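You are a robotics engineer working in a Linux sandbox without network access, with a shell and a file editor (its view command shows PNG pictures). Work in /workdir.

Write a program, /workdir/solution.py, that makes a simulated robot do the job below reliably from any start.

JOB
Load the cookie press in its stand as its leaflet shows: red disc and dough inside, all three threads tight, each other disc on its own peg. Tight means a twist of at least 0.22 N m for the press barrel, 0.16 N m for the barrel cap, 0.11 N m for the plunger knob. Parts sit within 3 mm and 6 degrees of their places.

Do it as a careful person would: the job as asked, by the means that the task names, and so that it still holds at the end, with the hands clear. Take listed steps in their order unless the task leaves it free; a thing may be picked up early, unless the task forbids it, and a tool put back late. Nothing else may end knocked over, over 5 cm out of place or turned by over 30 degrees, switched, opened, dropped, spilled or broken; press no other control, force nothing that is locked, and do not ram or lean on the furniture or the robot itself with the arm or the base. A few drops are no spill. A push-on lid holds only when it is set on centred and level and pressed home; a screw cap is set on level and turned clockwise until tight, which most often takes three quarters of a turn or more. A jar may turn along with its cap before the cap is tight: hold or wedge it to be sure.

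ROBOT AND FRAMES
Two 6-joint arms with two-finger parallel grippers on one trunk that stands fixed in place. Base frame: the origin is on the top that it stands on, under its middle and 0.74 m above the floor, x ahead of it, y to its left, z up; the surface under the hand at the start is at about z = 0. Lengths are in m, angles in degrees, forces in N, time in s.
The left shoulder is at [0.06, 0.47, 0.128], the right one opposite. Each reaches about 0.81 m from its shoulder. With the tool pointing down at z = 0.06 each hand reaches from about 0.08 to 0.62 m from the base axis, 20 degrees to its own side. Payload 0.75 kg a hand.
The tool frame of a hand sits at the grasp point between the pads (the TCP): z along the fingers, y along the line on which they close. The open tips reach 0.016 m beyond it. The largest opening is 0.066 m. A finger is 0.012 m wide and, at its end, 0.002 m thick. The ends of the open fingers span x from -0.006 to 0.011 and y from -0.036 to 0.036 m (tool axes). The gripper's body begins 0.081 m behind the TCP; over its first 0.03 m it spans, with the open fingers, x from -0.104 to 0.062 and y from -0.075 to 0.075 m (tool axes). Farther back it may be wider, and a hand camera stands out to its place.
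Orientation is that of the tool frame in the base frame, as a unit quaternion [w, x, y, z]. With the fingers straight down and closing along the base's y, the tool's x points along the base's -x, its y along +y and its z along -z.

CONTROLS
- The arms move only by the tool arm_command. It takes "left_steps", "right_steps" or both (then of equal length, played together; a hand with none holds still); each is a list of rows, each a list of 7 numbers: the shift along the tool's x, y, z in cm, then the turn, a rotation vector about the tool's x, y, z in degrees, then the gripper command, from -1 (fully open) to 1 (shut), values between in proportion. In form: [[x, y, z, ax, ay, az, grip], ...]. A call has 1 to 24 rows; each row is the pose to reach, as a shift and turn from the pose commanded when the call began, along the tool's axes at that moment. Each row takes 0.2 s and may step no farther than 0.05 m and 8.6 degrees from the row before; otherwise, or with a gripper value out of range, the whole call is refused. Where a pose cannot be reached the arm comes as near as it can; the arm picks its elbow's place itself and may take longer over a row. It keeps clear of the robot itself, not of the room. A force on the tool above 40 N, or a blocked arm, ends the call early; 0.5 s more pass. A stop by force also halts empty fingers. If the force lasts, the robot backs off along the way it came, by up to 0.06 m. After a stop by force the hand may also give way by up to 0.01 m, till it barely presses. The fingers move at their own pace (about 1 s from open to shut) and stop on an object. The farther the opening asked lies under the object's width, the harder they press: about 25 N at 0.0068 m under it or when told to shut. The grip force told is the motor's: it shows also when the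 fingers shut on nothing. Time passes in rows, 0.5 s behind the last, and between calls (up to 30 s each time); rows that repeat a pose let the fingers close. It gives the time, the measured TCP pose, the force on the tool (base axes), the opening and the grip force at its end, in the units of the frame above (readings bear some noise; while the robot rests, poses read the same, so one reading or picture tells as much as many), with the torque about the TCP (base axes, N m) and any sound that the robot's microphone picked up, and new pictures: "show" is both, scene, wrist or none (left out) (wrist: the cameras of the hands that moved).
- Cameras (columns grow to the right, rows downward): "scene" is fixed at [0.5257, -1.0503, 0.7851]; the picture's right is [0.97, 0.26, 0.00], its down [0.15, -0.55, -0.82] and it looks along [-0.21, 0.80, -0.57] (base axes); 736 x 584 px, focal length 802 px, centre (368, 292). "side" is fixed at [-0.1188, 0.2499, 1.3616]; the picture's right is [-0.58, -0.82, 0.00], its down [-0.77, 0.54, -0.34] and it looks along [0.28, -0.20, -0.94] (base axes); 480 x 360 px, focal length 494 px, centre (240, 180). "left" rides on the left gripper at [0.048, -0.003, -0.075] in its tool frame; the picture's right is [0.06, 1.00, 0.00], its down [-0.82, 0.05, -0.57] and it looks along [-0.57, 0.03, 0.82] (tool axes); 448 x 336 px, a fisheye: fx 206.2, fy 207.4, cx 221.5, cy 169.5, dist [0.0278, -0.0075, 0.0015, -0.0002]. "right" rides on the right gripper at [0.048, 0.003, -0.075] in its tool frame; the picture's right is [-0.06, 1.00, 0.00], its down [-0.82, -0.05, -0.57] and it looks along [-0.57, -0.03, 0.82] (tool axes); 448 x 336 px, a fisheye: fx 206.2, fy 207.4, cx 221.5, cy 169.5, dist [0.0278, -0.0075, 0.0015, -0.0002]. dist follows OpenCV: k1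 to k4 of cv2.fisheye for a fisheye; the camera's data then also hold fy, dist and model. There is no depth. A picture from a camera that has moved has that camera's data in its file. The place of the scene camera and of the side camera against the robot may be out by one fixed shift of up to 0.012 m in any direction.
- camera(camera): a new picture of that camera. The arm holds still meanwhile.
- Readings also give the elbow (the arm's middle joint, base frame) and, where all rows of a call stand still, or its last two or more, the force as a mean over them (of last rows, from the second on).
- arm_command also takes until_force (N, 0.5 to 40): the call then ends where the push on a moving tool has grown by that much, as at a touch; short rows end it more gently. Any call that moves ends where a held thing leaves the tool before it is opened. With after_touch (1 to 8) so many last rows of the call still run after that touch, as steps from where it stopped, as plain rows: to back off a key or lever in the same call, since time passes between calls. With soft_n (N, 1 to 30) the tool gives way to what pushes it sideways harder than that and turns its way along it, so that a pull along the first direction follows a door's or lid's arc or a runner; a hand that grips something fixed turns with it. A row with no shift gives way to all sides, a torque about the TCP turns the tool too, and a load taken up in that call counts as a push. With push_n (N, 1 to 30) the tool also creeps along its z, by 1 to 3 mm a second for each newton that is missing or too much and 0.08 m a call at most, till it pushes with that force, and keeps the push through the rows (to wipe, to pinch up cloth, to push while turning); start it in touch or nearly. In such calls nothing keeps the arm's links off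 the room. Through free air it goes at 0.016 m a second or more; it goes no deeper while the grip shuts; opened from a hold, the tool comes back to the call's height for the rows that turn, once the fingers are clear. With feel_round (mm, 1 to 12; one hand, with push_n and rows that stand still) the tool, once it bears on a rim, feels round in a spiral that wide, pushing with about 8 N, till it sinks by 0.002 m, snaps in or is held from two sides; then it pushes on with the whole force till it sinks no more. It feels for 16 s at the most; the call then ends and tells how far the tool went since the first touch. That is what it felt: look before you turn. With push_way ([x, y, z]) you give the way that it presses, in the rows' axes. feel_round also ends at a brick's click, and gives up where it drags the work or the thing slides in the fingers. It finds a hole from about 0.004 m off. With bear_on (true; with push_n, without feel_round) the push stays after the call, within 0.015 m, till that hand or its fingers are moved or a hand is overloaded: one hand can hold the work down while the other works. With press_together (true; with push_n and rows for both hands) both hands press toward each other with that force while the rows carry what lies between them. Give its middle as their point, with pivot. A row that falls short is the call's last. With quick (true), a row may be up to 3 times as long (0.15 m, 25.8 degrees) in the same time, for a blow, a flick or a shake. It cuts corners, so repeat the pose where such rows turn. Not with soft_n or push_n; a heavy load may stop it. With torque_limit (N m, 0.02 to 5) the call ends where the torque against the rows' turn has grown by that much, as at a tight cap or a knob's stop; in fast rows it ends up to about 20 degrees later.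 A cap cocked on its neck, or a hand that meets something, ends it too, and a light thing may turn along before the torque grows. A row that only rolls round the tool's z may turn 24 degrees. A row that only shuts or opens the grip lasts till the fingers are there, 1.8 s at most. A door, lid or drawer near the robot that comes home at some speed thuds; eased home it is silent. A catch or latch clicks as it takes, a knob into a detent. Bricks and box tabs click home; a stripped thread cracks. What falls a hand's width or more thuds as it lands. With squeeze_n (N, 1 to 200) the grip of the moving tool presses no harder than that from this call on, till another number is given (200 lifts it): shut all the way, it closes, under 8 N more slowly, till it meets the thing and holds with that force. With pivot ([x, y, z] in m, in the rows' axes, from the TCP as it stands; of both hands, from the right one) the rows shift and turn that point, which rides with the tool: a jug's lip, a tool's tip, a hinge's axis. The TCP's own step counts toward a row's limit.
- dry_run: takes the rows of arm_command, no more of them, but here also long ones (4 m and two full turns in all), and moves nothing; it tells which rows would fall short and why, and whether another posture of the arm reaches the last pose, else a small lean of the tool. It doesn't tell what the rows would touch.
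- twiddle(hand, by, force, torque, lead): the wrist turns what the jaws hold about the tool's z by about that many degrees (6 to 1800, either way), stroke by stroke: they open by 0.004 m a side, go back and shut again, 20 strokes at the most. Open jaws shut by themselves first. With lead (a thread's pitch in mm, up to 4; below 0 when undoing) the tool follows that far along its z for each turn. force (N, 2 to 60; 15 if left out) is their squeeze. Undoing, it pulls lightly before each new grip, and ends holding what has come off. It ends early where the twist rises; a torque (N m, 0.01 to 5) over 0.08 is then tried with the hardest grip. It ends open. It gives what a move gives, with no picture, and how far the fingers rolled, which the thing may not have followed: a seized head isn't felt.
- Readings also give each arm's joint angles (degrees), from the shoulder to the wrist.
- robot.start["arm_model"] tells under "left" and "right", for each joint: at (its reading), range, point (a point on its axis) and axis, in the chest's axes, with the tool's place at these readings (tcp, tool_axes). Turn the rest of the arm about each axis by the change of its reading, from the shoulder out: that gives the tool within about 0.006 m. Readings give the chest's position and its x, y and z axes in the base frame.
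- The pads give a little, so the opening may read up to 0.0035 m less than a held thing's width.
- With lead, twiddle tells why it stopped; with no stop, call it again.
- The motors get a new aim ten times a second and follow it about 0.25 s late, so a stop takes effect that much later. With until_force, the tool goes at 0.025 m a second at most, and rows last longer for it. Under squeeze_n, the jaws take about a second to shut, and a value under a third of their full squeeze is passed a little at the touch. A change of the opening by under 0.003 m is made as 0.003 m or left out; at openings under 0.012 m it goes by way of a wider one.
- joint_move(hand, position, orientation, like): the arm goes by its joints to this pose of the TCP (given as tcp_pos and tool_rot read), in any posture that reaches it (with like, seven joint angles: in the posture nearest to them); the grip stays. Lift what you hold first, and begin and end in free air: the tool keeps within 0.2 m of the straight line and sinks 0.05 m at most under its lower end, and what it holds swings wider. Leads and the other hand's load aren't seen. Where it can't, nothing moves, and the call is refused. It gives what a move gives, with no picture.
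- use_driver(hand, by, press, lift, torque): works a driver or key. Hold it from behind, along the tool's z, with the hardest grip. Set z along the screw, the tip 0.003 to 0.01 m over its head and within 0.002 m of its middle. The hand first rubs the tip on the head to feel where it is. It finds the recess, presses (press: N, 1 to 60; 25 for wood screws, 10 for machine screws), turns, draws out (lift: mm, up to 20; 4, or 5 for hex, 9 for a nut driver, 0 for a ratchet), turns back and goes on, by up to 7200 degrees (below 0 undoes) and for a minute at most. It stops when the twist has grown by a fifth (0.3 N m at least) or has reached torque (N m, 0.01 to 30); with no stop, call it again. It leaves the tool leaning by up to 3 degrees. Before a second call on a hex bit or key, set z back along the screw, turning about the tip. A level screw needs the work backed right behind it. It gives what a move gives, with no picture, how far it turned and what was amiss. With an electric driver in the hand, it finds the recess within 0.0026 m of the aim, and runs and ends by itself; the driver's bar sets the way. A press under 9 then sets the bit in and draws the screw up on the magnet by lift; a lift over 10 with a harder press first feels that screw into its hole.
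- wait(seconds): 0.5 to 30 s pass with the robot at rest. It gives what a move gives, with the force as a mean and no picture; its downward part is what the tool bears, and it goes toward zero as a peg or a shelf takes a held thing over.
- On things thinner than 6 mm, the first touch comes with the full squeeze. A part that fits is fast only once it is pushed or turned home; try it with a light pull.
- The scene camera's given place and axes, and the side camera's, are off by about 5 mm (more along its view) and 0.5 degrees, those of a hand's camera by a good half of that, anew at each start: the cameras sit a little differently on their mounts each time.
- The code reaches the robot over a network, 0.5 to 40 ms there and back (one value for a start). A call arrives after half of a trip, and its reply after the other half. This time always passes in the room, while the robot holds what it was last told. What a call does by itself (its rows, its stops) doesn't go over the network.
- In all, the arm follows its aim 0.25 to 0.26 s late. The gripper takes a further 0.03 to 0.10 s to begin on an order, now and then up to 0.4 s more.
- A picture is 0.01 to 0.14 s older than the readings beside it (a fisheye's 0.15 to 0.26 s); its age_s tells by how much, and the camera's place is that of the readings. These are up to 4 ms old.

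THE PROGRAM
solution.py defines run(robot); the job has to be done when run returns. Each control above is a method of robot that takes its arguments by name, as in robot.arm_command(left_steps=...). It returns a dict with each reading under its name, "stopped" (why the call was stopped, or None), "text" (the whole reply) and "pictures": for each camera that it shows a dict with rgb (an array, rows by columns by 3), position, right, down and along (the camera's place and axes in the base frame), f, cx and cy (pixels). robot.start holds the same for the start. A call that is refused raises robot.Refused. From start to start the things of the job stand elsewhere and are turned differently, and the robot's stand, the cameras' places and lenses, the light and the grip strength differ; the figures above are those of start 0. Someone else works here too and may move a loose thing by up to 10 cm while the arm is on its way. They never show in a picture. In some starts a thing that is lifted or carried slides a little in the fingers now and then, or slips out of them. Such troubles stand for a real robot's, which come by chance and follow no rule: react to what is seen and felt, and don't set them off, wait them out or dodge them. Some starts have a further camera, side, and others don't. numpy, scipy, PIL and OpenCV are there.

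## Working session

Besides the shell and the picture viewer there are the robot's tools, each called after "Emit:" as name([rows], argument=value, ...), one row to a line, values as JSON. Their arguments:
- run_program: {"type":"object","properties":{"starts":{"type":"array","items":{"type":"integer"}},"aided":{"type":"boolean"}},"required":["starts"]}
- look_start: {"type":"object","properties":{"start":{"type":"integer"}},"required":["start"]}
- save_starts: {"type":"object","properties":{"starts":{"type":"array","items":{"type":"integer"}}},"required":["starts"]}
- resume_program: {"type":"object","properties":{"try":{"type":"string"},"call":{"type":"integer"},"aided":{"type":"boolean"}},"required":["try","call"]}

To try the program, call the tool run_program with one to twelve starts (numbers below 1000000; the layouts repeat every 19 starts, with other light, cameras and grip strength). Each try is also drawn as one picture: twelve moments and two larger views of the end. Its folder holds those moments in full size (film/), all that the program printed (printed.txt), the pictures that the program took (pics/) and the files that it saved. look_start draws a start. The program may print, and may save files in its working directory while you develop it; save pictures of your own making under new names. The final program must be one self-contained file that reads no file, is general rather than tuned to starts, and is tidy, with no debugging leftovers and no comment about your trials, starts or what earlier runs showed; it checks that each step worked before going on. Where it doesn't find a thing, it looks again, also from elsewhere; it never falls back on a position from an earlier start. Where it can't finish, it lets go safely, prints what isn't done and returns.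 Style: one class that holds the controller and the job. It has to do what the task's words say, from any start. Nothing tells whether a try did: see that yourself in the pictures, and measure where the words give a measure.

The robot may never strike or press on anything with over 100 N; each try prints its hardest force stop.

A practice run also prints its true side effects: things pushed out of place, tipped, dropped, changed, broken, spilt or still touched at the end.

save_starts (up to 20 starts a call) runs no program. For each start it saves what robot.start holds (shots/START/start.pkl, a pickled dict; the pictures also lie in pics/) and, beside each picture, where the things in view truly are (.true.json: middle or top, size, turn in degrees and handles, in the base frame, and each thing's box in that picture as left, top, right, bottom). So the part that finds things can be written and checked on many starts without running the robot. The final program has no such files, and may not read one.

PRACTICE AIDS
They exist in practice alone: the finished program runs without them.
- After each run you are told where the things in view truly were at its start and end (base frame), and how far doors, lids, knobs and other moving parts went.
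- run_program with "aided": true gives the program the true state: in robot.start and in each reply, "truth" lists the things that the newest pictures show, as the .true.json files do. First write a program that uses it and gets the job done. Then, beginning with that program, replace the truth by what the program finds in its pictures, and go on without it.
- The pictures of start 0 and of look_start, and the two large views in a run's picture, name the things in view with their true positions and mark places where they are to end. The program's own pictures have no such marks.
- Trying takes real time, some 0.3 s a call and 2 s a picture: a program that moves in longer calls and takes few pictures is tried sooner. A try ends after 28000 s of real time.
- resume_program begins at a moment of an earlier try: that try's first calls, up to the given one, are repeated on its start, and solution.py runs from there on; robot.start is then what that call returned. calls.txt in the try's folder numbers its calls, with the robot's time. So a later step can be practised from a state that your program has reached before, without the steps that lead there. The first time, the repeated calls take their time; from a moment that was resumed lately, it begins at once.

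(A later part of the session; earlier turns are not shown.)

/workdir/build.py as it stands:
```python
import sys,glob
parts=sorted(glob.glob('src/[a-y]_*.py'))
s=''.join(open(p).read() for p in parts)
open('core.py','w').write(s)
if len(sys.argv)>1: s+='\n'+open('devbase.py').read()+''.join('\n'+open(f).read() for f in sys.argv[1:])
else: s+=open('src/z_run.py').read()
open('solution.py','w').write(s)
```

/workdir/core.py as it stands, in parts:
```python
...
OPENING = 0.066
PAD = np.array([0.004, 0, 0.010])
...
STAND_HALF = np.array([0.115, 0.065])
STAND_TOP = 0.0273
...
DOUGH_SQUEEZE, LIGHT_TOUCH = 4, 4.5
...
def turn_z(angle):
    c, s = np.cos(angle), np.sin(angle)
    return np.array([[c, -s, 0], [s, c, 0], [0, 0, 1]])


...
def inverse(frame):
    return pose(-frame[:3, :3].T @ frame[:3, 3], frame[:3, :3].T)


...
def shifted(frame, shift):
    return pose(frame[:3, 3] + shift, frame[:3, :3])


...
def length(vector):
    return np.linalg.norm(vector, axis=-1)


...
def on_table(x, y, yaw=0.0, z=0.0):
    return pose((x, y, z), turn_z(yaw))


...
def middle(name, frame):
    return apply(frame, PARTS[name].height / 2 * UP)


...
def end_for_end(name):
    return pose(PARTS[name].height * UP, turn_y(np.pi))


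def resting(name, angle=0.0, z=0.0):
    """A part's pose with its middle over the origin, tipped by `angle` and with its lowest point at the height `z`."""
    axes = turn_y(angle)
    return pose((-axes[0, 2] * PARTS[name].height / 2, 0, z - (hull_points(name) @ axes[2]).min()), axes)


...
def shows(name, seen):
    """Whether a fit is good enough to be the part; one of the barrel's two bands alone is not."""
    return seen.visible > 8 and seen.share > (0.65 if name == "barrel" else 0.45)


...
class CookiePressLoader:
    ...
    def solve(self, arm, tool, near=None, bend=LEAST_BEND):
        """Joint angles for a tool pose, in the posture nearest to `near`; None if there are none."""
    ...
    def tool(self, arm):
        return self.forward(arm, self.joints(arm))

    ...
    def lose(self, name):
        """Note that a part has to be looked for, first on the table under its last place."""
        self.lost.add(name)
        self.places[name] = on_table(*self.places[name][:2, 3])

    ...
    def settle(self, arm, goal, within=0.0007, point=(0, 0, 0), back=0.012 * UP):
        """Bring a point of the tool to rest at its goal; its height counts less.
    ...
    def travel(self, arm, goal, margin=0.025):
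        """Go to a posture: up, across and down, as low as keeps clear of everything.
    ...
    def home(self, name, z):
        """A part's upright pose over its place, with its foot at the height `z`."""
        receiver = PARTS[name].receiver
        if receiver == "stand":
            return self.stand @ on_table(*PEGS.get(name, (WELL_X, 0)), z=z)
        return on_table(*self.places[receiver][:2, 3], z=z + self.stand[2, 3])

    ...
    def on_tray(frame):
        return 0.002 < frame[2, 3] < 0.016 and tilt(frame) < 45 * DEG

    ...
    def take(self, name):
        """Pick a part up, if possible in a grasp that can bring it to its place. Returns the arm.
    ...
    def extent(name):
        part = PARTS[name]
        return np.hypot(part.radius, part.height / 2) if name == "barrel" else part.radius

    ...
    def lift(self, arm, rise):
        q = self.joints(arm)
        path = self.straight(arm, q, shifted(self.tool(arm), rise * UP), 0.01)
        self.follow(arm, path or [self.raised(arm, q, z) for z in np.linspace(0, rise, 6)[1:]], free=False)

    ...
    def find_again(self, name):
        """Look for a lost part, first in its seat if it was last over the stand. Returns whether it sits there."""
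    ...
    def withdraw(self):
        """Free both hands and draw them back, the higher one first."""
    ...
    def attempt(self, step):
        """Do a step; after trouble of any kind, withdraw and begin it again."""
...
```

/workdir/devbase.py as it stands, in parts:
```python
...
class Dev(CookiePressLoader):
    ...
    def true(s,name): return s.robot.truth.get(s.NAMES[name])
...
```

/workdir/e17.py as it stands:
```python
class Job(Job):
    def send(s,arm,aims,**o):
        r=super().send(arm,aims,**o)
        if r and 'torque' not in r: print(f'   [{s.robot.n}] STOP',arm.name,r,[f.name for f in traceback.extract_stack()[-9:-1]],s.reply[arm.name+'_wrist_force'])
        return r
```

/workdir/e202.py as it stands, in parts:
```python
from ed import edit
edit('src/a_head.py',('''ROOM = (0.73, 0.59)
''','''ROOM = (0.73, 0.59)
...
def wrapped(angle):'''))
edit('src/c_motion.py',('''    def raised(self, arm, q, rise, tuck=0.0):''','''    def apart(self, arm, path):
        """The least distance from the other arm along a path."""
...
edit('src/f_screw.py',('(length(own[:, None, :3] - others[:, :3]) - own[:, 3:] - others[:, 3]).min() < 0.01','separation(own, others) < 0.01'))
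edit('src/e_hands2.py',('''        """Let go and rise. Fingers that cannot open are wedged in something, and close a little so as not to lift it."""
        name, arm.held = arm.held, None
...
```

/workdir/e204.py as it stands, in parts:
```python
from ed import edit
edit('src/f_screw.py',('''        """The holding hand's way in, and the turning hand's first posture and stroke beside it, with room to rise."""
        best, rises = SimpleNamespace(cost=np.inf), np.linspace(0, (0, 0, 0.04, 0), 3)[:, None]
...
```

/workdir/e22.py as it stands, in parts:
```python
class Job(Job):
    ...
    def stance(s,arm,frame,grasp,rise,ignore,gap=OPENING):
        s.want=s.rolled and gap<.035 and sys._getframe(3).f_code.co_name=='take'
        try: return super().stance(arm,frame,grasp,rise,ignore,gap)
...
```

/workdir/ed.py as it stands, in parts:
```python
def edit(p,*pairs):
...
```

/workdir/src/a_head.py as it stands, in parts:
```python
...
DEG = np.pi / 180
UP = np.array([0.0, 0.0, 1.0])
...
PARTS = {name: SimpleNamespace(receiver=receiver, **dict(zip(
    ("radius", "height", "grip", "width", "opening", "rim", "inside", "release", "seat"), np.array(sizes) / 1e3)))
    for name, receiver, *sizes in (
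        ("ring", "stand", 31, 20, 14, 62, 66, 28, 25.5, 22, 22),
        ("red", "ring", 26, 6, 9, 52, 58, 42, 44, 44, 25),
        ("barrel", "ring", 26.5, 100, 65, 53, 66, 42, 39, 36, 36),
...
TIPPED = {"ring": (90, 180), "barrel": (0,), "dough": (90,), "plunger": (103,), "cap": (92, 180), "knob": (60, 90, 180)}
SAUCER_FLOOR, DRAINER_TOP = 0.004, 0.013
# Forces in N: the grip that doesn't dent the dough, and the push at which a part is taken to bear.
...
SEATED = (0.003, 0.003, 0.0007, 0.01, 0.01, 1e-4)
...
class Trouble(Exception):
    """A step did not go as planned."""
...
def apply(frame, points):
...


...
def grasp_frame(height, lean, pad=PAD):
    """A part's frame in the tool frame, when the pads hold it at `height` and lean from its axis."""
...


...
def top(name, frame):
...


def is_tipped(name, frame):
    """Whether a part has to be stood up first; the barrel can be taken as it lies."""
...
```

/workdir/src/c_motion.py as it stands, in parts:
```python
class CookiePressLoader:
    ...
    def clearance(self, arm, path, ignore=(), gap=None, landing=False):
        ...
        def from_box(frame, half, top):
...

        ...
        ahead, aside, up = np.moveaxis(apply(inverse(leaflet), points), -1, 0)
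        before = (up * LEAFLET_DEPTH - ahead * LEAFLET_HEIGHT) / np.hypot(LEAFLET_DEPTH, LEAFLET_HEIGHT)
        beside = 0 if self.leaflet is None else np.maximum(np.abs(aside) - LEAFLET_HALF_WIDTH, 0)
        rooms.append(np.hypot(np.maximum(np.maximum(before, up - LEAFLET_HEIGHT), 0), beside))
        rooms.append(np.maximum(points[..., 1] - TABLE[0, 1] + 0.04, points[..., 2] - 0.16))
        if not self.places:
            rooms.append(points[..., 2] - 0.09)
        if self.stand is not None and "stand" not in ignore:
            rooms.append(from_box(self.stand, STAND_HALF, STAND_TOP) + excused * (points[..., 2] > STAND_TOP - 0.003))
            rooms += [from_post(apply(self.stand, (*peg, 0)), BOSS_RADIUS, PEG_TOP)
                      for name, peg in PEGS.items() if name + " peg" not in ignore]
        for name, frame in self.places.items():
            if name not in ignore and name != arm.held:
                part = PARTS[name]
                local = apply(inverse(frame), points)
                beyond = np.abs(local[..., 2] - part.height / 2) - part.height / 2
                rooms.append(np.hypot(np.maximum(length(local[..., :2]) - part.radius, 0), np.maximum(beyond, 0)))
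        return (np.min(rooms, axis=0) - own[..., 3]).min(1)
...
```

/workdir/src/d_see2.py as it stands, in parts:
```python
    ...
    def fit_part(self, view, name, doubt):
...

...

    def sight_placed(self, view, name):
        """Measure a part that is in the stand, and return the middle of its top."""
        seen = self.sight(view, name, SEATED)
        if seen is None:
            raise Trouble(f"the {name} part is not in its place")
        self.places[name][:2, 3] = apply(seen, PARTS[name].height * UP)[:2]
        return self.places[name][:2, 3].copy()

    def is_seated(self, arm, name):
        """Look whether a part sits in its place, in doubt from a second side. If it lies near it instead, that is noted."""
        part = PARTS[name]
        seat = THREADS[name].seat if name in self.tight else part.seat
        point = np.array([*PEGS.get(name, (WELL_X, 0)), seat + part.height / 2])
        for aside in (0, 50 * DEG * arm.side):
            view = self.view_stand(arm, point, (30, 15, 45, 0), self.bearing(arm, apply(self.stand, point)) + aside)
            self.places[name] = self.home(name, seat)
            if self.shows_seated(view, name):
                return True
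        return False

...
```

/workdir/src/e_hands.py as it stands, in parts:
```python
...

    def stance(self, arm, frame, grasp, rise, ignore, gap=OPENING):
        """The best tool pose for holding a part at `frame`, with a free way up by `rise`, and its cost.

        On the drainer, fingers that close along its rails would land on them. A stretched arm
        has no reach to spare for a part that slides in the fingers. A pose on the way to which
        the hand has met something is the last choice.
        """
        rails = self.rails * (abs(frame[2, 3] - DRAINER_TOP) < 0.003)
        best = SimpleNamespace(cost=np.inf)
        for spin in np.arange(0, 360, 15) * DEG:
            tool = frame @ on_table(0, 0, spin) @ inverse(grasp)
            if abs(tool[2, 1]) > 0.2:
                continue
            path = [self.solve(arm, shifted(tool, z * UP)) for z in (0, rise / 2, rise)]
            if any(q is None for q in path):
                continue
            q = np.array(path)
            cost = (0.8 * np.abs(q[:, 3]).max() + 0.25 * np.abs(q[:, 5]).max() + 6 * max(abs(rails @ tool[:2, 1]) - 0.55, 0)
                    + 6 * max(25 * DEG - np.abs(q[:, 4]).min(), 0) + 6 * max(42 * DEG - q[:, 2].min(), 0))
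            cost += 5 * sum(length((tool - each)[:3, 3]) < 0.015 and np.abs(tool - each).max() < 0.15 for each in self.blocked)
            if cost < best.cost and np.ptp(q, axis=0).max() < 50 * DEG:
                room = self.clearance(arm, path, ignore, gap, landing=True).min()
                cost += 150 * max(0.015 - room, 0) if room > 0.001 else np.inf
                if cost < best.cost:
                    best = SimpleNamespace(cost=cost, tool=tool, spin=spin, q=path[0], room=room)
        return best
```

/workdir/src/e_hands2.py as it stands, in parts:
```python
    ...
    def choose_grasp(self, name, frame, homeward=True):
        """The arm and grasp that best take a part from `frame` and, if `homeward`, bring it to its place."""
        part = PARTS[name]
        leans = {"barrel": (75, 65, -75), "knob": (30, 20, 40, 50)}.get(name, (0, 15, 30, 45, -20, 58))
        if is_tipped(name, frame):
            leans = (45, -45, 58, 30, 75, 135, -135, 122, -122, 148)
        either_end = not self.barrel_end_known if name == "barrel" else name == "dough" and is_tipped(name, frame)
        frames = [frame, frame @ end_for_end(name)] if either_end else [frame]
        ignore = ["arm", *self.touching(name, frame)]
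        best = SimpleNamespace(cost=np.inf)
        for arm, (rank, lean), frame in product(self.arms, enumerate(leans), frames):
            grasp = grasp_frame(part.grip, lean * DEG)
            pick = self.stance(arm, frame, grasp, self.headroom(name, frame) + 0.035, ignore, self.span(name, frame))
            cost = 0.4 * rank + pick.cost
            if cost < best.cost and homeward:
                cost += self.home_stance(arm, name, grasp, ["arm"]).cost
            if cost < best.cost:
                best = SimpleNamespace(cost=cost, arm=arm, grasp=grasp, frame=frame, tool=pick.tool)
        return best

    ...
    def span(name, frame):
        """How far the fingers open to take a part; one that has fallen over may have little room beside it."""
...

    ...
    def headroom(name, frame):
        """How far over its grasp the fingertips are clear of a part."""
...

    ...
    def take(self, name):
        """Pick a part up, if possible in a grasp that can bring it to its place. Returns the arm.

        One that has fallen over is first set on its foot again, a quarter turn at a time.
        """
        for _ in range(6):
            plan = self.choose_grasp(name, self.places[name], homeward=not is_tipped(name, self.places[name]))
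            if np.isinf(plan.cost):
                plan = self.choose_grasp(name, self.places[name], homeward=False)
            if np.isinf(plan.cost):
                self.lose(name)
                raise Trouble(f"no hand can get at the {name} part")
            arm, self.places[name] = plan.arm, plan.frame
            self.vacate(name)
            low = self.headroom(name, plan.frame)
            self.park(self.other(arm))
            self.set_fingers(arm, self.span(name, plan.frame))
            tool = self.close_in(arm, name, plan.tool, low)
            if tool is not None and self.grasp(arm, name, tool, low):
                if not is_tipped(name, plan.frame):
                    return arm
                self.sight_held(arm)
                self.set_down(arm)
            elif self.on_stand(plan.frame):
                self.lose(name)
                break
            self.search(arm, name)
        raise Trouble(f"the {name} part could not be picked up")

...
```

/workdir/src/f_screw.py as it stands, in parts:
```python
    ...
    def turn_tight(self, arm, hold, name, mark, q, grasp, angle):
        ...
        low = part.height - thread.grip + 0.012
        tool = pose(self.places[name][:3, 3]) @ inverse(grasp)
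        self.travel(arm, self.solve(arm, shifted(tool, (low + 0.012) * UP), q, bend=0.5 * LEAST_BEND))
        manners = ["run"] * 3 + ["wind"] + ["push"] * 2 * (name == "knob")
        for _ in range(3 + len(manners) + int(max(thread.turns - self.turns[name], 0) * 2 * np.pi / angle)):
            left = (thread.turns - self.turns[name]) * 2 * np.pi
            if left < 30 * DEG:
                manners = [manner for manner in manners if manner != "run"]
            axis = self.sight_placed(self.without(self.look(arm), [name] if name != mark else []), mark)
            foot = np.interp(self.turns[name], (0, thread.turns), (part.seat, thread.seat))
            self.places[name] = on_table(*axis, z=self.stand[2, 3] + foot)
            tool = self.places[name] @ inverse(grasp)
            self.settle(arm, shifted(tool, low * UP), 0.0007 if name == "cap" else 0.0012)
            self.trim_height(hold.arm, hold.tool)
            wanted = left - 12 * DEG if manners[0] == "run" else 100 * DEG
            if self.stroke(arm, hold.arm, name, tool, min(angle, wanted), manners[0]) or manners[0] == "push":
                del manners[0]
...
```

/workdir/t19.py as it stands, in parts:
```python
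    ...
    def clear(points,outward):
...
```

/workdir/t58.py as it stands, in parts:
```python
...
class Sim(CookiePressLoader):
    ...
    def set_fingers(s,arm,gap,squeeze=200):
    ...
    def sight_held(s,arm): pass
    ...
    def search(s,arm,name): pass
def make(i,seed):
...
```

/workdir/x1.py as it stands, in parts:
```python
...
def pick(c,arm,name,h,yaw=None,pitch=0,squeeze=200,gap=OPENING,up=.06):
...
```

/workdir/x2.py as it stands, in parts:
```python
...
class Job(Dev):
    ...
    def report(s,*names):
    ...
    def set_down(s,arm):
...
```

```bash
cd /workdir && cat > p1.py <<'E'
from ed import edit
edit('src/d_see2.py',
(('    def sight_placed(self, view, name):','    def is_seated'),
'''    def sight_placed(self, view, name, glimpse=False):
        """Measure a part that is in the stand, and return the middle of its top.

        Where another picture has just shown it there, a `glimpse` will do: from above, the barrel hides its lower band.
        """
        seen = self.fit_part(view, name, SEATED)
        if not (shows(name, seen) or (glimpse and seen.visible > 8 and seen.share > 0.3)):
            raise Trouble(f"the {name} part is not in its place")
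        self.places[name][:2, 3] = apply(seen.pose, PARTS[name].height * UP)[:2]
        return self.places[name][:2, 3].copy()

'''))
edit('src/f_screw.py',('[name] if name != mark else []), mark)','[name] if name != mark else []), mark, glimpse=True)'))
edit('src/a_head.py',('SAUCER_FLOOR, DRAINER_TOP =','''# Heights, and leans in degrees, at which the pads take a barrel that is hemmed in by one of its ends.
BARREL_ENDS = [grip for lean in (58, 45, -45, -32) for grip in ((0.088, lean), (0.012, lean - 180))]
SAUCER_FLOOR, DRAINER_TOP ='''))
edit('src/e_hands2.py',
('''        either_end = not''','''        grips = [(part.grip, lean) for lean in leans] + BARREL_ENDS * (name == "barrel" and not homeward)
        either_end = not'''),
('''        for arm, (rank, lean), frame in product(self.arms, enumerate(leans), frames):
            grasp = grasp_frame(part.grip, lean * DEG)
''','''        for arm, (rank, (height, lean)), frame in product(self.arms, enumerate(grips), frames):
            if name in self.tight and height < PARTS["ring"].height:
                continue
            grasp = grasp_frame(height, lean * DEG)
'''),
('arm=arm, grasp=grasp, frame=frame, tool=pick.tool)','arm=arm, height=height, frame=frame, tool=pick.tool)'),
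('''        One that has fallen over is first set on its foot again, a quarter turn at a time.
''','''        One that has fallen over is first set on its foot again, a quarter turn at a time, and a
        barrel that is hemmed in is first laid down in the open.
'''),
('''                if not is_tipped(name, plan.frame):
''','''                if not is_tipped(name, plan.frame) and plan.height == PARTS[name].grip:
'''))
E
grep -n "plan\.grasp\|\.grasp\b" src/*.py x2.py e16.py e17.py t58.py | grep -v "arm.grasp\|self.grasp" | head; python3 p1.py && python3 build.py && cat t58.py | head -70
```

```text
x2.py:32:        if sys._getframe(1).f_code.co_name=='take': print(' plan',name,round(p.cost,2),*(() if np.isinf(p.cost) else (p.arm.name,'lean',round(np.arctan2(-p.grasp[0,2],-p.grasp[2,2])/DEG))))
x2.py:65:        r=super().grasp(arm,name,tool,low); print(f'   [{s.robot.n}] grasp',name,r,'gap',round(arm.gap*1e3,1)); return r
# kinematic-only rehearsal of the whole job
from lib2 import *
import t22, time, core
class Sim(CookiePressLoader):
    def setq(s,arm,q):
        arm.read=np.array(q)-arm.offsets; arm.aim=arm.read
        if arm.held: s.places[arm.held]=s.tool(arm)@arm.grasp
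    def follow(s,arm,path,free=True,**o):
        if len(path): s.setq(arm,path[-1])
    def swing(s,arm,q,splits=2):
        if q is None: raise Trouble('swing out of reach')
        s.setq(arm,q)
    def press(s,arm,d): pass
    def set_fingers(s,arm,gap,squeeze=200):
        if gap>0: arm.gap=gap; return
        f=sys._getframe(1).f_locals; n=f['name']
        if f.get('holder') is arm: n=THREADS[n].base
        arm.gap=PARTS[n].width-0.001
    def look(s,arm): arm.view=SimpleNamespace(arm=arm); return arm.view
    def without(s,v,n): return v
    def sight(s,v,n,d): return s.places[n].copy()
    def sight_held(s,arm): pass
    def sight_rod(s,arm): return s.places['plunger'][:3,3].copy()
    def stand_has_moved(s,arm): return False
    def track_stand(s,v): return True
    def shows_seated(s,v,n): return True
    def knob_has_caught(s,arm): return True
    def wind_up(s,*a): return True
    def centre_disc(s,arm,yaw): s.glide(arm,s.carrying(arm,s.home('red',.04),yaw)); return True
    def barrel_has_caught(s,arm):
        w=s.other(arm); s.view_stand(w,np.array([WELL_X,0,0.06]),(30,15,45,0)); s.park(w)
        return s.barrel_end_known or s.rng.random()<0.5
    def search(s,arm,name): pass
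def make(i,seed):
    c=t22.make(i); c.blocked=[]; c.__class__=Sim; c.rng=rng=np.random.default_rng(seed*100+i)
    c.clutter=np.zeros(table_grid(CLUTTER_CELL,0).shape[:2])
    if seed:
        for _ in range(200):
            d=rng.uniform(-.1,.1,2)
            if length(d)>.1: continue
            F=shifted(c.stand,np.r_[d,0])
            ok=all(length(np.maximum(np.abs(apply(inverse(F),middle(n,P))[:2])-STAND_HALF,0))>c.extent(n)+(.03 if c.on_tray(P) else .012) for n,P in c.places.items())
            corners=apply(F,[(a*.115,b*.065,0) for a in(-1,1) for b in(-1,1)])
            if ok and apply(inverse(c.leaflet),corners)[:,0].max()<-.01 and length(np.maximum(np.abs(apply(inverse(F),np.zeros(3))[:2])-STAND_HALF,0))>.07: c.stand=F; break
    discs=[F[:2,3] for n,F in c.places.items() if n!='dough' and c.on_tray(F)]
    if len(discs)>1: c.rails=np.linalg.svd(discs-np.mean(discs,axis=0))[2][0]
    return c
def go(i,seed):
    c=make(i,seed); t0=time.time(); msgs=[]
    for a in c.arms: a.calibrated=True
    while c.steps_left():
        st=c.steps_left()[0]
        for k in range(4):
            try: k and c.withdraw(); c.advance(); break
            except Trouble as e:
                if 'other end' not in str(e):
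                    import traceback; tb=traceback.extract_tb(e.__traceback__); msgs.append(f'{st[0]} {st[1]}: {e} @'+'>'.join(f.name for f in tb[2:]))
        else: msgs.append('GAVE UP'); break
    print(i,seed,'well',c.home('ring',0)[:2,3].round(2),f'{time.time()-t0:.0f}s',*(f'\n     {m} x{msgs.count(m)}' for m in dict.fromkeys(msgs)),flush=True); return c
if __name__=='__main__':
    for seed in eval(sys.argv[2]):
        for i in eval(sys.argv[1]): go(i,seed)
```

```bash
cd /workdir && sed -i "s/'lean',round(np.arctan2(-p.grasp\[0,2\],-p.grasp\[2,2\])\/DEG)/'height',p.height/" x2.py && cat > t117.py <<'E'
from t58 import *
import collections
plans=[]
oc=Sim.choose_grasp
def choose(s,name,frame,homeward=True):
    p=oc(s,name,frame,homeward)
    if sys._getframe(1).f_code.co_name=='take' and np.isfinite(p.cost):
        g=inverse(p.tool)@p.frame; plans.append((p.arm.name[0],p.height,round(np.arctan2(-g[0,2],-g[2,2])/DEG),round(p.cost,1),round(np.arcsin(p.tool[2,1])/DEG)))
    return p
Sim.choose_grasp=choose
def touch(c,F):
    P=apply(F,np.array([(.0265*np.cos(t),.0265*np.sin(t),z) for z in np.linspace(0,.1,11) for t in np.arange(0,6.28,.4)]))
    if (np.abs(apply(inverse(c.stand),P)[:,:2])<STAND_HALF).all(1).any(): return 'stand'
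    if apply(inverse(c.leaflet),P)[:,0].max()>0: return 'leaflet'
    if length(P[:,:2]).min()<.052: return 'mast'
    if any(length((P-a.shoulder)[:,:2]).min()<.09 for a in c.arms): return 'base'
    if P[:,0].min()<-.04 or abs(P[:,1]).max()>.46: return 'edge'
    for n,G in c.places.items():
        if n!='barrel' and length((P-middle(n,G))[:,:2]).min()<c.extent(n)+.01*c.on_tray(G): return 'part'
def sample(c,rng):
    p0=middle('barrel',c.places['barrel'])[:2]; p1=c.home('ring',0)[:2,3]
    while True:
        p=p0+(p1-p0)*rng.uniform(0,1)**2+rng.normal(0,.02,2); yaw=rng.uniform(0,6.28)
        F=on_table(*p,yaw)@resting('barrel',90*DEG)
        if touch(c,F): continue
        for k in range(100):
            G=shifted(F,.002*turn_z(yaw)[:,1])
            if t:=touch(c,G):
                if t=='edge': break
                return shifted(F,-rng.uniform(0,.008)*turn_z(yaw)[:,1]),t
            F=G
def prep(i):
    c=make(i,0)
    for a in c.arms: a.calibrated=True
    for n in ('ring','red'): c.places[n]=c.home(n,PARTS[n].seat); c.placed.append(n)
    return c
def trial(c):
    plans.clear()
    try: c.take('barrel'); return 'ok' if len(plans)==1 else 'end'
    except Trouble as e: return str(e)[:26]
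if sys.argv[1]=='197':
    for yaw in (55,65,73,85,95):
        c=prep(7); c.places['barrel']=on_table(.086,-.022,yaw*DEG)@resting('barrel',90*DEG); t0=time.time(); print(yaw,trial(c),plans,round(time.time()-t0,1))
else:
  out=collections.Counter(); t0=time.time()
  for seed in eval(sys.argv[1]):
    for i in range(19):
        c=prep(i); c.places['barrel'],t=sample(c,np.random.default_rng(seed*100+i)); r=trial(c); out[t,r]+=1
        if r!='ok' or t=='stand': print(seed,i,t,r,plans[:1])
  print(sorted(out.items()),round(time.time()-t0))
E
(OMP_NUM_THREADS=1 python3 t117.py 197; OMP_NUM_THREADS=1 python3 t117.py "[2]") > /tmp/a.txt & OMP_NUM_THREADS=1 timeout 100 python3 t117.py "[1]"; wait; cat /tmp/a.txt
```

```text
1 1 stand ok [('l', np.float64(0.065), 75, np.float64(0.7), 0)]
1 4 stand ok [('l', np.float64(0.065), 75, np.float64(0.9), 0)]
1 5 stand ok [('l', np.float64(0.065), 75, np.float64(0.7), 0)]
1 15 stand ok [('l', np.float64(0.065), 75, np.float64(0.9), 0)]
1 17 mast no hand can get at the bar []
[(('base', 'ok'), 2), (('leaflet', 'ok'), 3), (('mast', 'no hand can get at the bar'), 1), (('mast', 'ok'), 2), (('part', 'ok'), 7), (('stand', 'ok'), 4)] 3
55 ok [('r', np.float64(0.065), 75, np.float64(2.6), 0)] 0.1
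65 ok [('r', np.float64(0.065), 65, np.float64(4.1), 0)] 0.1
73 end [('l', 0.088, 58, np.float64(3.3), 0), ('l', np.float64(0.065), 75, np.float64(0.5), 0)] 0.4
85 end [('r', 0.088, -32, np.float64(4.9), 0), ('l', np.float64(0.065), 75, np.float64(0.8), 0)] 0.5
95 ok [('l', np.float64(0.065), 75, np.float64(2.8), 0)] 0.1
2 1 stand ok [('l', np.float64(0.065), 75, np.float64(0.7), 0)]
2 5 stand ok [('l', np.float64(0.065), 75, np.float64(0.5), 0)]
2 9 stand ok [('r', np.float64(0.065), 75, np.float64(1.1), 0)]
2 17 stand ok [('l', np.float64(0.065), 75, np.float64(0.3), 0)]
[(('leaflet', 'ok'), 3), (('mast', 'ok'), 1), (('part', 'ok'), 11), (('stand', 'ok'), 4)] 3
```

```bash
cd /workdir && cat > p2.py <<'E'
from ed import edit
edit('src/c_motion.py',('''            rooms.append(from_box(self.stand, STAND_HALF, STAND_TOP) + excused * (points[..., 2] > STAND_TOP - 0.003))
''','''            above = points[..., 2] - self.stand[2, 3] > STAND_TOP + 0.001
            rooms.append(from_box(self.stand, STAND_HALF, STAND_TOP) + excused * above)
'''))
edit('src/e_hands.py',('rise, ignore, gap=OPENING):','rise, ignore, gap=OPENING, may_slant=False):'),
('''A pose on the way to which
        the hand has met something is the last choice.''','''Fingers that close a little
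        aslant, and a pose on the way to which the hand has met something, are the last choices.'''),
('''            if abs(tool[2, 1]) > 0.2:
''','''            slant = abs(tool[2, 1])
            if slant > (0.3 if may_slant else 0.2):
'''),
('''max(42 * DEG - q[:, 2].min(), 0))''','''max(42 * DEG - q[:, 2].min(), 0) + 4 * (slant > 0.2))'''))
edit('src/e_hands2.py',('''            pick = self.stance(arm, frame, grasp, self.headroom(name, frame) + 0.035, ignore, self.span(name, frame))
''','''            rise = self.headroom(name, frame) + 0.035
            pick = self.stance(arm, frame, grasp, rise, ignore, self.span(name, frame), may_slant=name == "barrel")
'''))
E
python3 p2.py && python3 build.py && (OMP_NUM_THREADS=1 python3 t117.py 197; OMP_NUM_THREADS=1 python3 t117.py "range(1,9)" | grep -v "stand ok" ) > /tmp/a.txt & cd /workdir; sleep 3; OMP_NUM_THREADS=1 python3 t117.py "[1]"; OMP_NUM_THREADS=1 timeout 40 python3 t58.py "range(19)" "[0]"; wait; cat /tmp/a.txt; cat e22.py; sed -n '/def sink/,/def press/p' src/c_motion.py | head -40
```

```text
1 1 stand ok [('l', np.float64(0.065), 75, np.float64(0.7), 0)]
1 4 stand ok [('l', np.float64(0.065), 75, np.float64(0.9), 0)]
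1 5 stand ok [('l', np.float64(0.065), 75, np.float64(0.7), 0)]
1 15 stand ok [('l', np.float64(0.065), 75, np.float64(0.9), 0)]
1 17 mast end [('l', 0.088, 58, np.float64(7.8), -15)]
[(('base', 'ok'), 2), (('leaflet', 'ok'), 3), (('mast', 'end'), 1), (('mast', 'ok'), 2), (('part', 'ok'), 7), (('stand', 'ok'), 4)] 3
55 ok [('r', np.float64(0.065), 75, np.float64(2.6), 0)] 0.1
65 ok [('r', np.float64(0.065), 65, np.float64(4.1), 0)] 0.1
73 ok [('r', np.float64(0.065), 75, np.float64(6.9), 15)] 0.1
85 ok [('r', np.float64(0.065), 75, np.float64(7.3), -15)] 0.1
95 ok [('l', np.float64(0.065), 75, np.float64(2.8), 0)] 0.1
1 17 mast end [('l', 0.088, 58, np.float64(7.8), -15)]
3 5 mast end [('l', 0.088, 58, np.float64(5.0), 0)]
4 11 part end [('l', 0.088, 58, np.float64(2.2), 0)]
[(('base', 'ok'), 6), (('leaflet', 'ok'), 30), (('mast', 'end'), 2), (('mast', 'ok'), 8), (('part', 'end'), 1), (('part', 'ok'), 55), (('stand', 'ok'), 50)] 27
class Job(Job):
    rolled=False
    def stance(s,arm,frame,grasp,rise,ignore,gap=OPENING):
        s.want=s.rolled and gap<.035 and sys._getframe(3).f_code.co_name=='take'
        try: return super().stance(arm,frame,grasp,rise,ignore,gap)
        finally: s.want=False
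    want=False
    def clearance(s,arm,path,*a,**k):
        r=super().clearance(arm,path,*a,**k)
        return r*0 if s.want and abs(s.forward(arm,path[0])[2,1])<.2 else r
    def sink(s,arm,goal,*a,**k):
        r=super().sink(arm,goal,*a,**k); print('   sink miss',round(r*1e3,1),'roll',round(goal[2,1],2),'gap',arm.gap,'F',s.reply[arm.name+'_wrist_force']); return r
    def lay(s,name):
        if name in s.lost: s.find_again(name)
        F=s.places[name]; opts=[]
        if is_tipped(name,F): return
        for arm in s.arms:
            for lean in (45,58):
                g=grasp_frame(PARTS[name].grip,lean*DEG); st=s.stance(arm,F,g,.075,['arm',name])
                opts.append((st.cost,len(opts),arm,st))
        _,_,arm,st=min(opts); s.vacate(name); low=s.headroom(name,F); s.park(s.other(arm)); s.set_fingers(arm,OPENING)
        t=s.close_in(arm,name,st.tool,low)
        if t is None or not s.grasp(arm,name,t,low): s.search(arm,name); return s.lay(name)
        s.sight_held(arm); arm.held=None; tool=s.landing(arm,name,resting(name,90*DEG)); arm.held=name
        if tool is None: tool=about(apply(arm.taken,arm.grasp[:3,3])+.015*UP,arm.taken[:3,1]*45*DEG*np.sign(np.cross(arm.taken[:3,2],-UP)@arm.taken[:3,1]))@shifted(arm.taken,.018*UP)
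        place=tool@arm.grasp
        s.travel(arm,s.solve(arm,shifted(tool,.07*UP))); s.settle(arm,shifted(tool,.01*UP),.003); s.sink(arm,tool,.003,LIGHT_TOUCH); s.release(arm); s.places[name]=place
        s.lose(name); s.search(arm,name); s.lost.discard(name)
    def load_press(c):
        c.attempt(c.calibrate); c.attempt(c.take_stock); c.rolled=False
        for name in ('plunger',)*3+('cap','dough'):
            try:
                print('Trying lay',name); c.lay(name); arm=c.take(name); print('Trying OK',name); c.sight_held(arm); c.set_down(arm); c.search(arm,name)
            except Exception as e:
                print('Trying FAILED',name,repr(e)); traceback.print_exc(file=sys.stdout,chain=False); c.withdraw()
    def sink(self, arm, goal, step=0.005, push=np.inf):
        """Go down to a pose, and press on a little, up to `push`, if the tool stays high. Returns how high it stays."""
        if self.miss(arm, goal)[2] > 0.004:
            self.glide(arm, goal, step, free=False)
        for _ in range(3):
            if 0.001 < self.miss(arm, goal)[2] < 0.008 and arm.push < push:
                self.press(arm, min(self.miss(arm, goal)[2], 0.002))
        return self.miss(arm, goal)[2]

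    def swing(self, arm, q, splits=2):
        """Go to joint angles by the joints; this also tells exactly where the arm is aimed."""
        if q is None:
            raise Trouble(f"the {arm.name} arm's goal is out of its reach")
        arm.learnt_lag[:] = 0
        aim = q - arm.offsets - self.lag(arm, q)[(q > self.joints(arm)).astype(int), np.arange(6)]
        tool = self.forward(arm, aim)
        try:
            reply = self.robot.joint_move(
                hand=arm.name, position=tool[:3, 3].tolist(),
                orientation=np.roll(Rotation.from_matrix(tool[:3, :3]).as_quat(), 1).tolist(),
                like=np.insert(aim * arm.sign / DEG, 2, 0).tolist())
        except self.robot.Refused:
            if splits:
                for stop in ((self.joints(arm) + q) / 2, q):
                    self.swing(arm, stop, splits - 1)
            else:
                self.follow(arm, [q])
            return
        arm.aim = None
        self.note(reply)
        if reply["stopped"] or np.abs(self.joints(arm) - q).max() > 20 * DEG:
            raise Trouble(f"the {arm.name} arm did not arrive: {reply['stopped']}")
        arm.aim = aim

    def set_fingers(self, arm, gap, squeeze=200):
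        arm.grip = float(np.clip(1 - 2 * gap / OPENING, -1, 1))
        return self.send(arm, [arm.aim] * 4, squeeze_n=squeeze)

    # ------------------------------------------------------------ keeping clear

Traceback (most recent call last):
  File "/workdir/t58.py", line 62, in <module>
    for i in eval(sys.argv[1]): go(i,seed)
                                ~~^^^^^^^^
  File "/workdir/t58.py", line 54, in go
    try: k and c.withdraw(); c.advance(); break
                             ~~~~~~~~~^^
  File "/workdir/core.py", line 2144, in advance
    (self.put if verb == "put" else self.screw)(name)
    ~~~~~~~~~~~~~~~~~~~~~~~~~~~~~~~~~~~~~~~~~~~^^^^^^
  File "/workdir/core.py", line 2089, in put
    self.insert(arm)
    ~~~~~~~~~~~^^^^^
  File "/workdir/core.py", line 1794, in insert
    yaw = self.aim_at_home(arm)
  File "/workdir/core.py", line 1853, in aim_at_home
    self.sight_placed(view, part.receiver)
    ~~~~~~~~~~~~~~~~~^^^^^^^^^^^^^^^^^^^^^
  File "/workdir/core.py", line 1382, in sight_placed
    seen = self.fit_part(view, name, SEATED)
  File "/workdir/core.py", line 1292, in fit_part
    return best_supported(fit([view], loose_shape(name, frame), frame, doubt, reaches)
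                          for reaches in ((5, 2.5, 2.5), (14, 8, 4, 2.5, 2.5)))
  File "/workdir/core.py", line 530, in best_supported
    return max(fits, key=lambda each: each.support)
  File "/workdir/core.py", line 1292, in <genexpr>
    return best_supported(fit([view], loose_shape(name, frame), frame, doubt, reaches)
                          ~~~^^^^^^^^^^^^^^^^^^^^^^^^^^^^^^^^^^^^^^^^^^^^^^^^^^^^^^^^^
  File "/workdir/core.py", line 493, in fit
    edges = [(view, *find_edges(view, shape, pivot @ nudge(x) @ local, reach)) for view in views]
                     ~~~~~~~~~~^^^^^^^^^^^^^^^^^^^^^^^^^^^^^^^^^^^^^^^^^^^^^^
  File "/workdir/core.py", line 458, in find_edges
    for each in shape(apply(inverse(frame), view.pose[:3, 3])):
                                            ^^^^^^^^^
AttributeError: 'types.SimpleNamespace' object has no attribute 'pose'
```

```bash
cd /workdir && sed -i "s/    def sight_held(s,arm): pass/    def sight_held(s,arm): pass\n    def fit_part(s,v,n,d): return SimpleNamespace(pose=s.places[n].copy(),share=1,visible=99)/" t58.py && cat >> t117.py <<'E'
if sys.argv[1]=='[]':
  for i in range(0,19,3):
    for side in (1,-1):
        c=prep(i); F=c.stand@on_table(.02,side*(.065+.0275))@resting('barrel',90*DEG)
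        if not touch(c,F): c.places['barrel']=F; print(i,side,trial(c),plans)
E
(OMP_NUM_THREADS=1 python3 t117.py "[]";  OMP_NUM_THREADS=1 timeout 40 python3 t58.py "range(10,19)" "[0]") > /tmp/a.txt & cd /workdir; sleep 1; OMP_NUM_THREADS=1 timeout 40 python3 t58.py "range(10)" "[0]"; wait; cat /tmp/a.txt; cat x2.py | cut -c1-220 | head -130; cat e16.py e17.py | cut -c1-200; cat build.py
```

```text
[] 0
0 1 ok [('r', np.float64(0.065), 75, np.float64(4.7), -15)]
0 -1 ok [('l', np.float64(0.065), 75, np.float64(6.0), -15)]
3 -1 ok [('l', np.float64(0.065), 75, np.float64(6.2), -15)]
6 1 ok [('l', np.float64(0.065), 75, np.float64(4.8), -15)]
6 -1 ok [('r', np.float64(0.065), 75, np.float64(4.5), 15)]
9 1 ok [('r', np.float64(0.065), 75, np.float64(5.6), -15)]
9 -1 ok [('r', np.float64(0.065), 75, np.float64(6.2), -15)]
12 1 ok [('r', np.float64(0.065), 75, np.float64(4.9), -15)]
12 -1 ok [('l', np.float64(0.065), 75, np.float64(5.4), 15)]
15 1 ok [('r', np.float64(0.065), 75, np.float64(5.7), -15)]
18 -1 ok [('l', np.float64(0.065), 75, np.float64(4.3), 15)]

_fit=fit; FITLOG=[]
def fit(views,shape,frame,doubt,*a,**k):
    r=_fit(views,shape,frame,doubt,*a,**k); FITLOG.append(r); return r
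_match=closest_match; MATCH=[]
def closest_match(*a):
    MATCH.append(_match(*a)); return MATCH[-1]
def lastfits(n=2): return ' '.join(f'{r.share:.2f}/{r.visible:.0f}' for r in FITLOG[-n:])
class Job(Dev):
    def rel(s,name):
        t,st=s.true(name),s.true('stand')
        if not t or not st: return None
        F=on_table(*st['centre'][:2],st['yaw']*DEG); p=apply(inverse(F),t['centre'])[:2]-PEGS.get(name,(WELL_X,0))
        return f"{name} {(p*1000).round(1)} z{t['foot_top_z'][0]*1000:.0f} t{t['tilt']} y{t['yaw']:.0f}"
    def report(s,*names):
        s.robot.camera(camera='scene'); print('  TRUTH',' | '.join(str(s.rel(n)) for n in names or s.placed))
    def err(s,name,F):
        t,st=s.true(name),s.true('stand')
        if not t or F is None: return None
        return ((middle(name,F)-t['centre'])*1000).round(1)
    def sight(s,view,name,doubt):
        r=super().sight(view,name,doubt); s.views[-1]['tag']=name; s.views[-1]['seen']=r
        print(f'   [{s.robot.n}] sight',name,lastfits(),'err',s.err(name,r),'tilt',None if r is None else round(tilt(r)/DEG,1)); return r
    def sight_held(s,arm):
        g=arm.grasp; r=super().sight_held(arm); n=arm.held; s.views[-1]['tag']='held'; s.views[-1]['seen']=s.places[n]; t=s.true(n)
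        print(f'   [{s.robot.n}] held',n,lastfits(),'change',((apply(arm.grasp,PARTS[n].grip*UP)-apply(g,PARTS[n].grip*UP))*1000).round(1),round(length(arm.grasp[:3,2]-g[:3,2])/DEG,1),'err',s.err(n,s.places[n]),'foot',ro
    def track_stand(s,view):
        r=super().track_stand(view); st=s.true('stand')
        print(f'   [{s.robot.n}] stand',r,lastfits(2),'err',((s.stand[:3,3]-[*st['centre'][:2],0])*1000).round(1),round(wrapped(heading(s.stand[:,0])-st['yaw']*DEG)/DEG,1)); return r
    def choose_grasp(s,name,frame,homeward=True):
        p=super().choose_grasp(name,frame,homeward)
        if sys._getframe(1).f_code.co_name=='take': print(' plan',name,round(p.cost,2),*(() if np.isinf(p.cost) else (p.arm.name,'height',p.height)))
        return p
    def choose_screwing(s,name):
        p=super().choose_screwing(name); print(' plan screw',name,round(p.cost,2),p.arm.name,'lean',round(180-tilt(s.forward(p.arm,p.q))/DEG),'stroke',round(p.stroke/DEG),'holder',(p.hold.q/DEG).round(),'lean',round(180-
    def stroke(s,arm,holder,name,tool,angle,winding):
        t=s.turns[name]; r=super().stroke(arm,holder,name,tool,angle,winding); x=s.robot.log[-3][3]; print(f'   [{s.robot.n}] stroke',round((s.turns[name]-t)*360),r,'wind',winding,'Fz',x[arm.name+'_wrist_force'][2],'Mz',
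    def wind_up(s,arm,name,*p):
        k=len(s.robot.log); r=super().wind_up(arm,name,*p); L=[x[3] for x in s.robot.log[k:]]
        print('   wind',name,r,'M',[round(100*x[arm.name+'_wrist_torque'][2]) for x in L],'H',[round(-100*x[s.other(arm).name+'_wrist_torque'][2]) for x in L[-5:]],'F',[round(x[arm.name+'_wrist_force'][2]) for x in L[::3
    def survey(s,*a):
        r=super().survey(*a); print(' survey',' '.join(f'{n}:{length(s.err(n,F)):.0f}' for n,F in s.places.items() if s.true(n))); return r
    def put(c,n):
        super().put(n); c.report(); c.checkpoint(n)
    def screw(c,n):
        super().screw(n); c.report(); c.checkpoint(n+'_tight')
    def sight_rod(s,arm):
        b=s.places['plunger'][:3,3].copy(); r=super().sight_rod(arm); print(f'   [{s.robot.n}] rod',lastfits(1),((r-b)*1e3).round(1),'err',s.err('plunger',s.places['plunger'])); return r
    def stand_has_moved(s,arm):
        r=super().stand_has_moved(arm); print(f'   [{s.robot.n}] moved?',r,lastfits(1),((best_supported(FITLOG[-2:]).pose-s.stand)[:3,3]*1e3).round(1)); return r
    def barrel_has_caught(s,arm):
        r=super().barrel_has_caught(arm); print(f'   [{s.robot.n}] caught?',r,lastfits(3),[float(round((f.pose[2,3]-s.stand[2,3])*1e3,1)) for f in FITLOG[-3:]],s.rel('barrel')); return r
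    def shows_seated(s,v,name):
        F=s.places[name]; r=super().shows_seated(v,name); x=''; s.views[-1]['tag']=name; s.views[-1]['seen']=s.places[name]
        if name in('red','dough'): x=s.rel(name)
        else: x=' '.join(f"{f.share:.2f}/{f.visible:.0f}{((f.pose-F)[:3,3]*1e3).round(1)}t{tilt(f.pose)/DEG:.1f}" for f in (max(FITLOG[-4-6*(name=='barrel'):][:2],key=lambda e:e.support),max(FITLOG[-2-6*(name=='barrel'):
        print(f'   [{s.robot.n}] seated?',name,r,x); return r
    def inspect(s,name,guess):
        k=len(s.views); r=super().inspect(name,guess); t=s.true(name)
        for v in s.views[k:]: v['tag']=name; v['kind']='near'; v['seen']=MATCH[-1][0]
        print(f'   [{s.robot.n}] INSPECT',name,r,round(MATCH[-1][1],2),'views',len(s.views)-k,'guess err',s.err(name,guess),'err',s.err(name,MATCH[-1][0]),'tilt',round(tilt(MATCH[-1][0])/DEG),t and t['tilt']); return r
    def set_down(s,arm):
        n=arm.held; super().set_down(arm); s.robot.camera(camera='scene'); t=s.true(n); print(f'   [{s.robot.n}] SET DOWN',n,'tilt',round(tilt(s.places[n])/DEG),t and t['tilt'],'err',s.err(n,s.places[n]))
    def grasp(s,arm,name,tool,low):
        r=super().grasp(arm,name,tool,low); print(f'   [{s.robot.n}] grasp',name,r,'gap',round(arm.gap*1e3,1)); return r
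    def search_stand(s,arm):
        print(f'   [{s.robot.n}] search_stand'); super().search_stand(arm); print('   found',lastfits(2))
    def load_press(c):
        if not c.arms[1].calibrated: c.attempt(c.calibrate); c.checkpoint('cal')
        if not c.places: c.attempt(c.take_stock); c.checkpoint('survey')
        for _ in range(20):
            if c.steps_left(): c.attempt(c.advance)
def drive(c):
    t0=time.time(); out=sys.stdout; sys.stdout=open('log.txt','w',buffering=1)
    try: c.work(); c.report()
    except Exception: traceback.print_exc(file=sys.stdout,chain=False); c.checkpoint('fail')
    sys.stdout.close(); sys.stdout=out; c.dump(); L=open('log.txt').read().split('\n')
    print('\n'.join([l[:150] for l in L if l.startswith(('Trying','Giving','Not done','The cookie','Trace'))][:12]+[l[:400] for l in L[-2:-1]]))
    print('real',round(time.time()-t0),'calls',c.robot.n,'t',c.reply['t'])
class Job(Job):
    def tellfoot(s,name,x):
        s.robot.camera(camera='scene'); t,g=s.true(name),s.true('ring')
        if t and g: print('   FOOT',name,x,'true',t['foot_top_z'],'tilt',t['tilt'],'rel',((np.array(t['centre'])-g['centre'])*1e3).round(1),'ring',g['foot_top_z'][0],g['tilt'])
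    def enter(s,arm,*a):
        r=super().enter(arm,*a); s.tellfoot(arm.held,round(r*1e3,1)); return r
    def sight_ring(s,arm):
        r=super().sight_ring(arm); print('   OFFSET',((s.places['red']-s.places['ring'])[:2,3]*1e3).round(1),'foot',round(s.foot('red')*1e3,1),'grasp',(arm.grasp[:3,3]*1e3).round(1),'F',s.reply[arm.na
    @contextmanager
    def reaching_in(s,h,mark):
        try:
            with super().reaching_in(h,mark):
                s.hold=h.tool; print(f'   [{s.robot.n}] HOLDER miss',(s.miss(h.arm,h.tool)*1e3).round(1)); yield
        except Trouble as e: print('   HOLDER trouble',e); raise
    def release(s,arm):
        n=arm.held
        if n=='dough': print('   DROP holder gap',s.other(arm).gap,'F',s.reply[arm.name+'_wrist_force'],s.reply[arm.name+'_gripper_force'],end=''); s.report('barrel','dough')
        super().release(arm)
        if n=='dough': s.report('barrel','dough')
def run(robot):
    drive(Job(robot))
class Job(Job):
    def advance(s):
        try: super().advance()
        except (Trouble,s.robot.Refused): raise
        except Exception: traceback.print_exc(file=sys.stdout,chain=False); raise
    def review(s):
        super().review(); print('   REVIEW',s.placed)
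class Job(Job):
    def send(s,arm,aims,**o):
        r=super().send(arm,aims,**o)
        if r and 'torque' not in r: print(f'   [{s.robot.n}] STOP',arm.name,r,[f.name for f in traceback.extract_stack()[-9:-1]],s.reply[arm.name+'_wrist_force'])
        return r
import sys,glob
parts=sorted(glob.glob('src/[a-y]_*.py'))
s=''.join(open(p).read() for p in parts)
open('core.py','w').write(s)
if len(sys.argv)>1: s+='\n'+open('devbase.py').read()+''.join('\n'+open(f).read() for f in sys.argv[1:])
else: s+=open('src/z_run.py').read()
open('solution.py','w').write(s)
Traceback (most recent call last):
  File "/workdir/t58.py", line 63, in <module>
    for i in eval(sys.argv[1]): go(i,seed)
                                ~~^^^^^^^^
  File "/workdir/t58.py", line 55, in go
    try: k and c.withdraw(); c.advance(); break
                             ~~~~~~~~~^^
  File "/workdir/core.py", line 2144, in advance
    (self.put if verb == "put" else self.screw)(name)
    ~~~~~~~~~~~~~~~~~~~~~~~~~~~~~~~~~~~~~~~~~~~^^^^^^
  File "/workdir/core.py", line 2089, in put
    self.insert(arm)
    ~~~~~~~~~~~^^^^^
  File "/workdir/core.py", line 1817, in insert
    (self.release_dough if name == "dough" else self.release)(arm)
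    ~~~~~~~~~~~~~~~~~~~~~~~~~~~~~~~~~~~~~~~~~~~~~~~~~~~~~~~~~^^^^^
  File "/workdir/core.py", line 1826, in release_dough
    self.set_fingers(holder, 0)
    ~~~~~~~~~~~~~~~~^^^^^^^^^^^
  File "/workdir/t58.py", line 16, in set_fingers
    f=sys._getframe(1).f_locals; n=f['name']
                                   ~^^^^^^^^
KeyError: "local variable ''name'' is not defined"
Traceback (most recent call last):
  File "/workdir/t58.py", line 63, in <module>
    for i in eval(sys.argv[1]): go(i,seed)
                                ~~^^^^^^^^
  File "/workdir/t58.py", line 55, in go
    try: k and c.withdraw(); c.advance(); break
                             ~~~~~~~~~^^
  File "/workdir/core.py", line 2144, in advance
    (self.put if verb == "put" else self.screw)(name)
    ~~~~~~~~~~~~~~~~~~~~~~~~~~~~~~~~~~~~~~~~~~~^^^^^^
  File "/workdir/core.py", line 2089, in put
    self.insert(arm)
    ~~~~~~~~~~~^^^^^
  File "/workdir/core.py", line 1817, in insert
    (self.release_dough if name == "dough" else self.release)(arm)
    ~~~~~~~~~~~~~~~~~~~~~~~~~~~~~~~~~~~~~~~~~~~~~~~~~~~~~~~~~^^^^^
  File "/workdir/core.py", line 1826, in release_dough
    self.set_fingers(holder, 0)
    ~~~~~~~~~~~~~~~~^^^^^^^^^^^
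  File "/workdir/t58.py", line 16, in set_fingers
    f=sys._getframe(1).f_locals; n=f['name']
                                   ~^^^^^^^^
KeyError: "local variable ''name'' is not defined"
```

```bash
cd /workdir && sed -i "s/n=f\['name'\]/n=f.get('name','cap')/" t58.py && cat > e23.py <<'E'
class Job(Job):
    def sink(s,arm,goal,*a,**k):
        r=super().sink(arm,goal,*a,**k); print('   sink miss',round(r*1e3,1),'roll',round(goal[2,1],2),'gap',arm.gap,'F',s.reply[arm.name+'_wrist_force']); return r
    def lay(s,frames):
        name='barrel'; arm=s.take(name); s.sight_held(arm); arm.held=None; opts=[]
        for k,F0 in enumerate(frames):
            for F in (F0,F0@end_for_end(name)):
                st=s.stance(arm,F,arm.grasp,.075,['arm',name],.056,True)
                if np.isfinite(st.cost): opts.append((k,st.cost,len(opts),st))
        arm.held=name
        if not opts: print('Trying no lay'); s.set_down(arm); return
        tool=min(opts)[3].tool; place=tool@arm.grasp
        s.travel(arm,s.solve(arm,shifted(tool,.075*UP))); s.settle(arm,shifted(tool,.04*UP),.002); s.sink(arm,tool,.003,LIGHT_TOUCH)
        arm.held=None; s.set_fingers(arm,.057); s.lift(arm,.07); s.places[name]=place
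        s.lose(name); s.search(arm,name); s.lost.discard(name); s.report('barrel')
    def load_press(c):
        c.attempt(c.calibrate); c.attempt(c.take_stock); x=c.true('stand')['centre']
        if length(np.array(x[:2])-(.297,-.053))<.012 or length(np.array(x[:2])-(.373,.019))<.012:
            goal=c.tight if x[0]<.33 else c.placed
            while 'barrel' not in goal: c.attempt(c.advance)
            return
        R=resting('barrel',90*DEG)
        by_stand=lambda sides:[c.stand@on_table(a,side*(.065+.029))@R for side in sides for a in (.02,-.02,.06,-.06)]
        by_mast=[on_table(0,0,a*DEG)@on_table(r,0,np.pi/2)@R for r in (.08,.083,.086,.09) for a in (0,20,-20,40,-40)]
        for what,fr in (('stand',lambda:by_stand((1,-1))),('mast',lambda:by_mast),('end',None)):
            try:
                print('Trying lay',what)
                if fr: c.lay(fr())
                else:
                    real=c.stance; n=[0]
                    def st(arm,frame,grasp,*a,**k):
                        if sys._getframe(3).f_code.co_name=='take' and not n[0] and length(apply(grasp,.065*UP)-PAD)<.005: return SimpleNamespace(cost=np.inf)
                        if sys._getframe(1).f_code.co_name=='landing': n[0]=1
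                        return real(arm,frame,grasp,*a,**k)
                    c.stance=st
                arm=c.take('barrel'); print('Trying OK',what); c.sight_held(arm); c.set_down(arm)
            except Exception as e:
                print('Trying FAILED',what,repr(e)); traceback.print_exc(file=sys.stdout,chain=False); c.withdraw()
                if 'barrel' in c.lost: c.find_again('barrel')
E
(OMP_NUM_THREADS=1 timeout 50 python3 t58.py "range(10,19)" "[0]") > /tmp/a.txt 2>&1 & cd /workdir; sleep 1; OMP_NUM_THREADS=1 timeout 50 python3 t58.py "range(10)" "[0]"; wait; cat /tmp/a.txt; python3 build.py x2.py e16.py e17.py e23.py
```

```text
0 0 well [ 0.27 -0.08] 7s
1 0 well [ 0.35 -0.05] 6s
2 0 well [0.31 0.07] 6s
3 0 well [0.31 0.05] 7s
4 0 well [0.31 0.1 ] 7s
5 0 well [0.3  0.01] 8s
6 0 well [ 0.26 -0.08] 8s
10 0 well [ 0.17 -0.01] 11s
11 0 well [0.29 0.04] 7s
12 0 well [ 0.31 -0.11] 6s
13 0 well [ 0.17 -0.06] 7s
14 0 well [ 0.16 -0.  ] 9s
```

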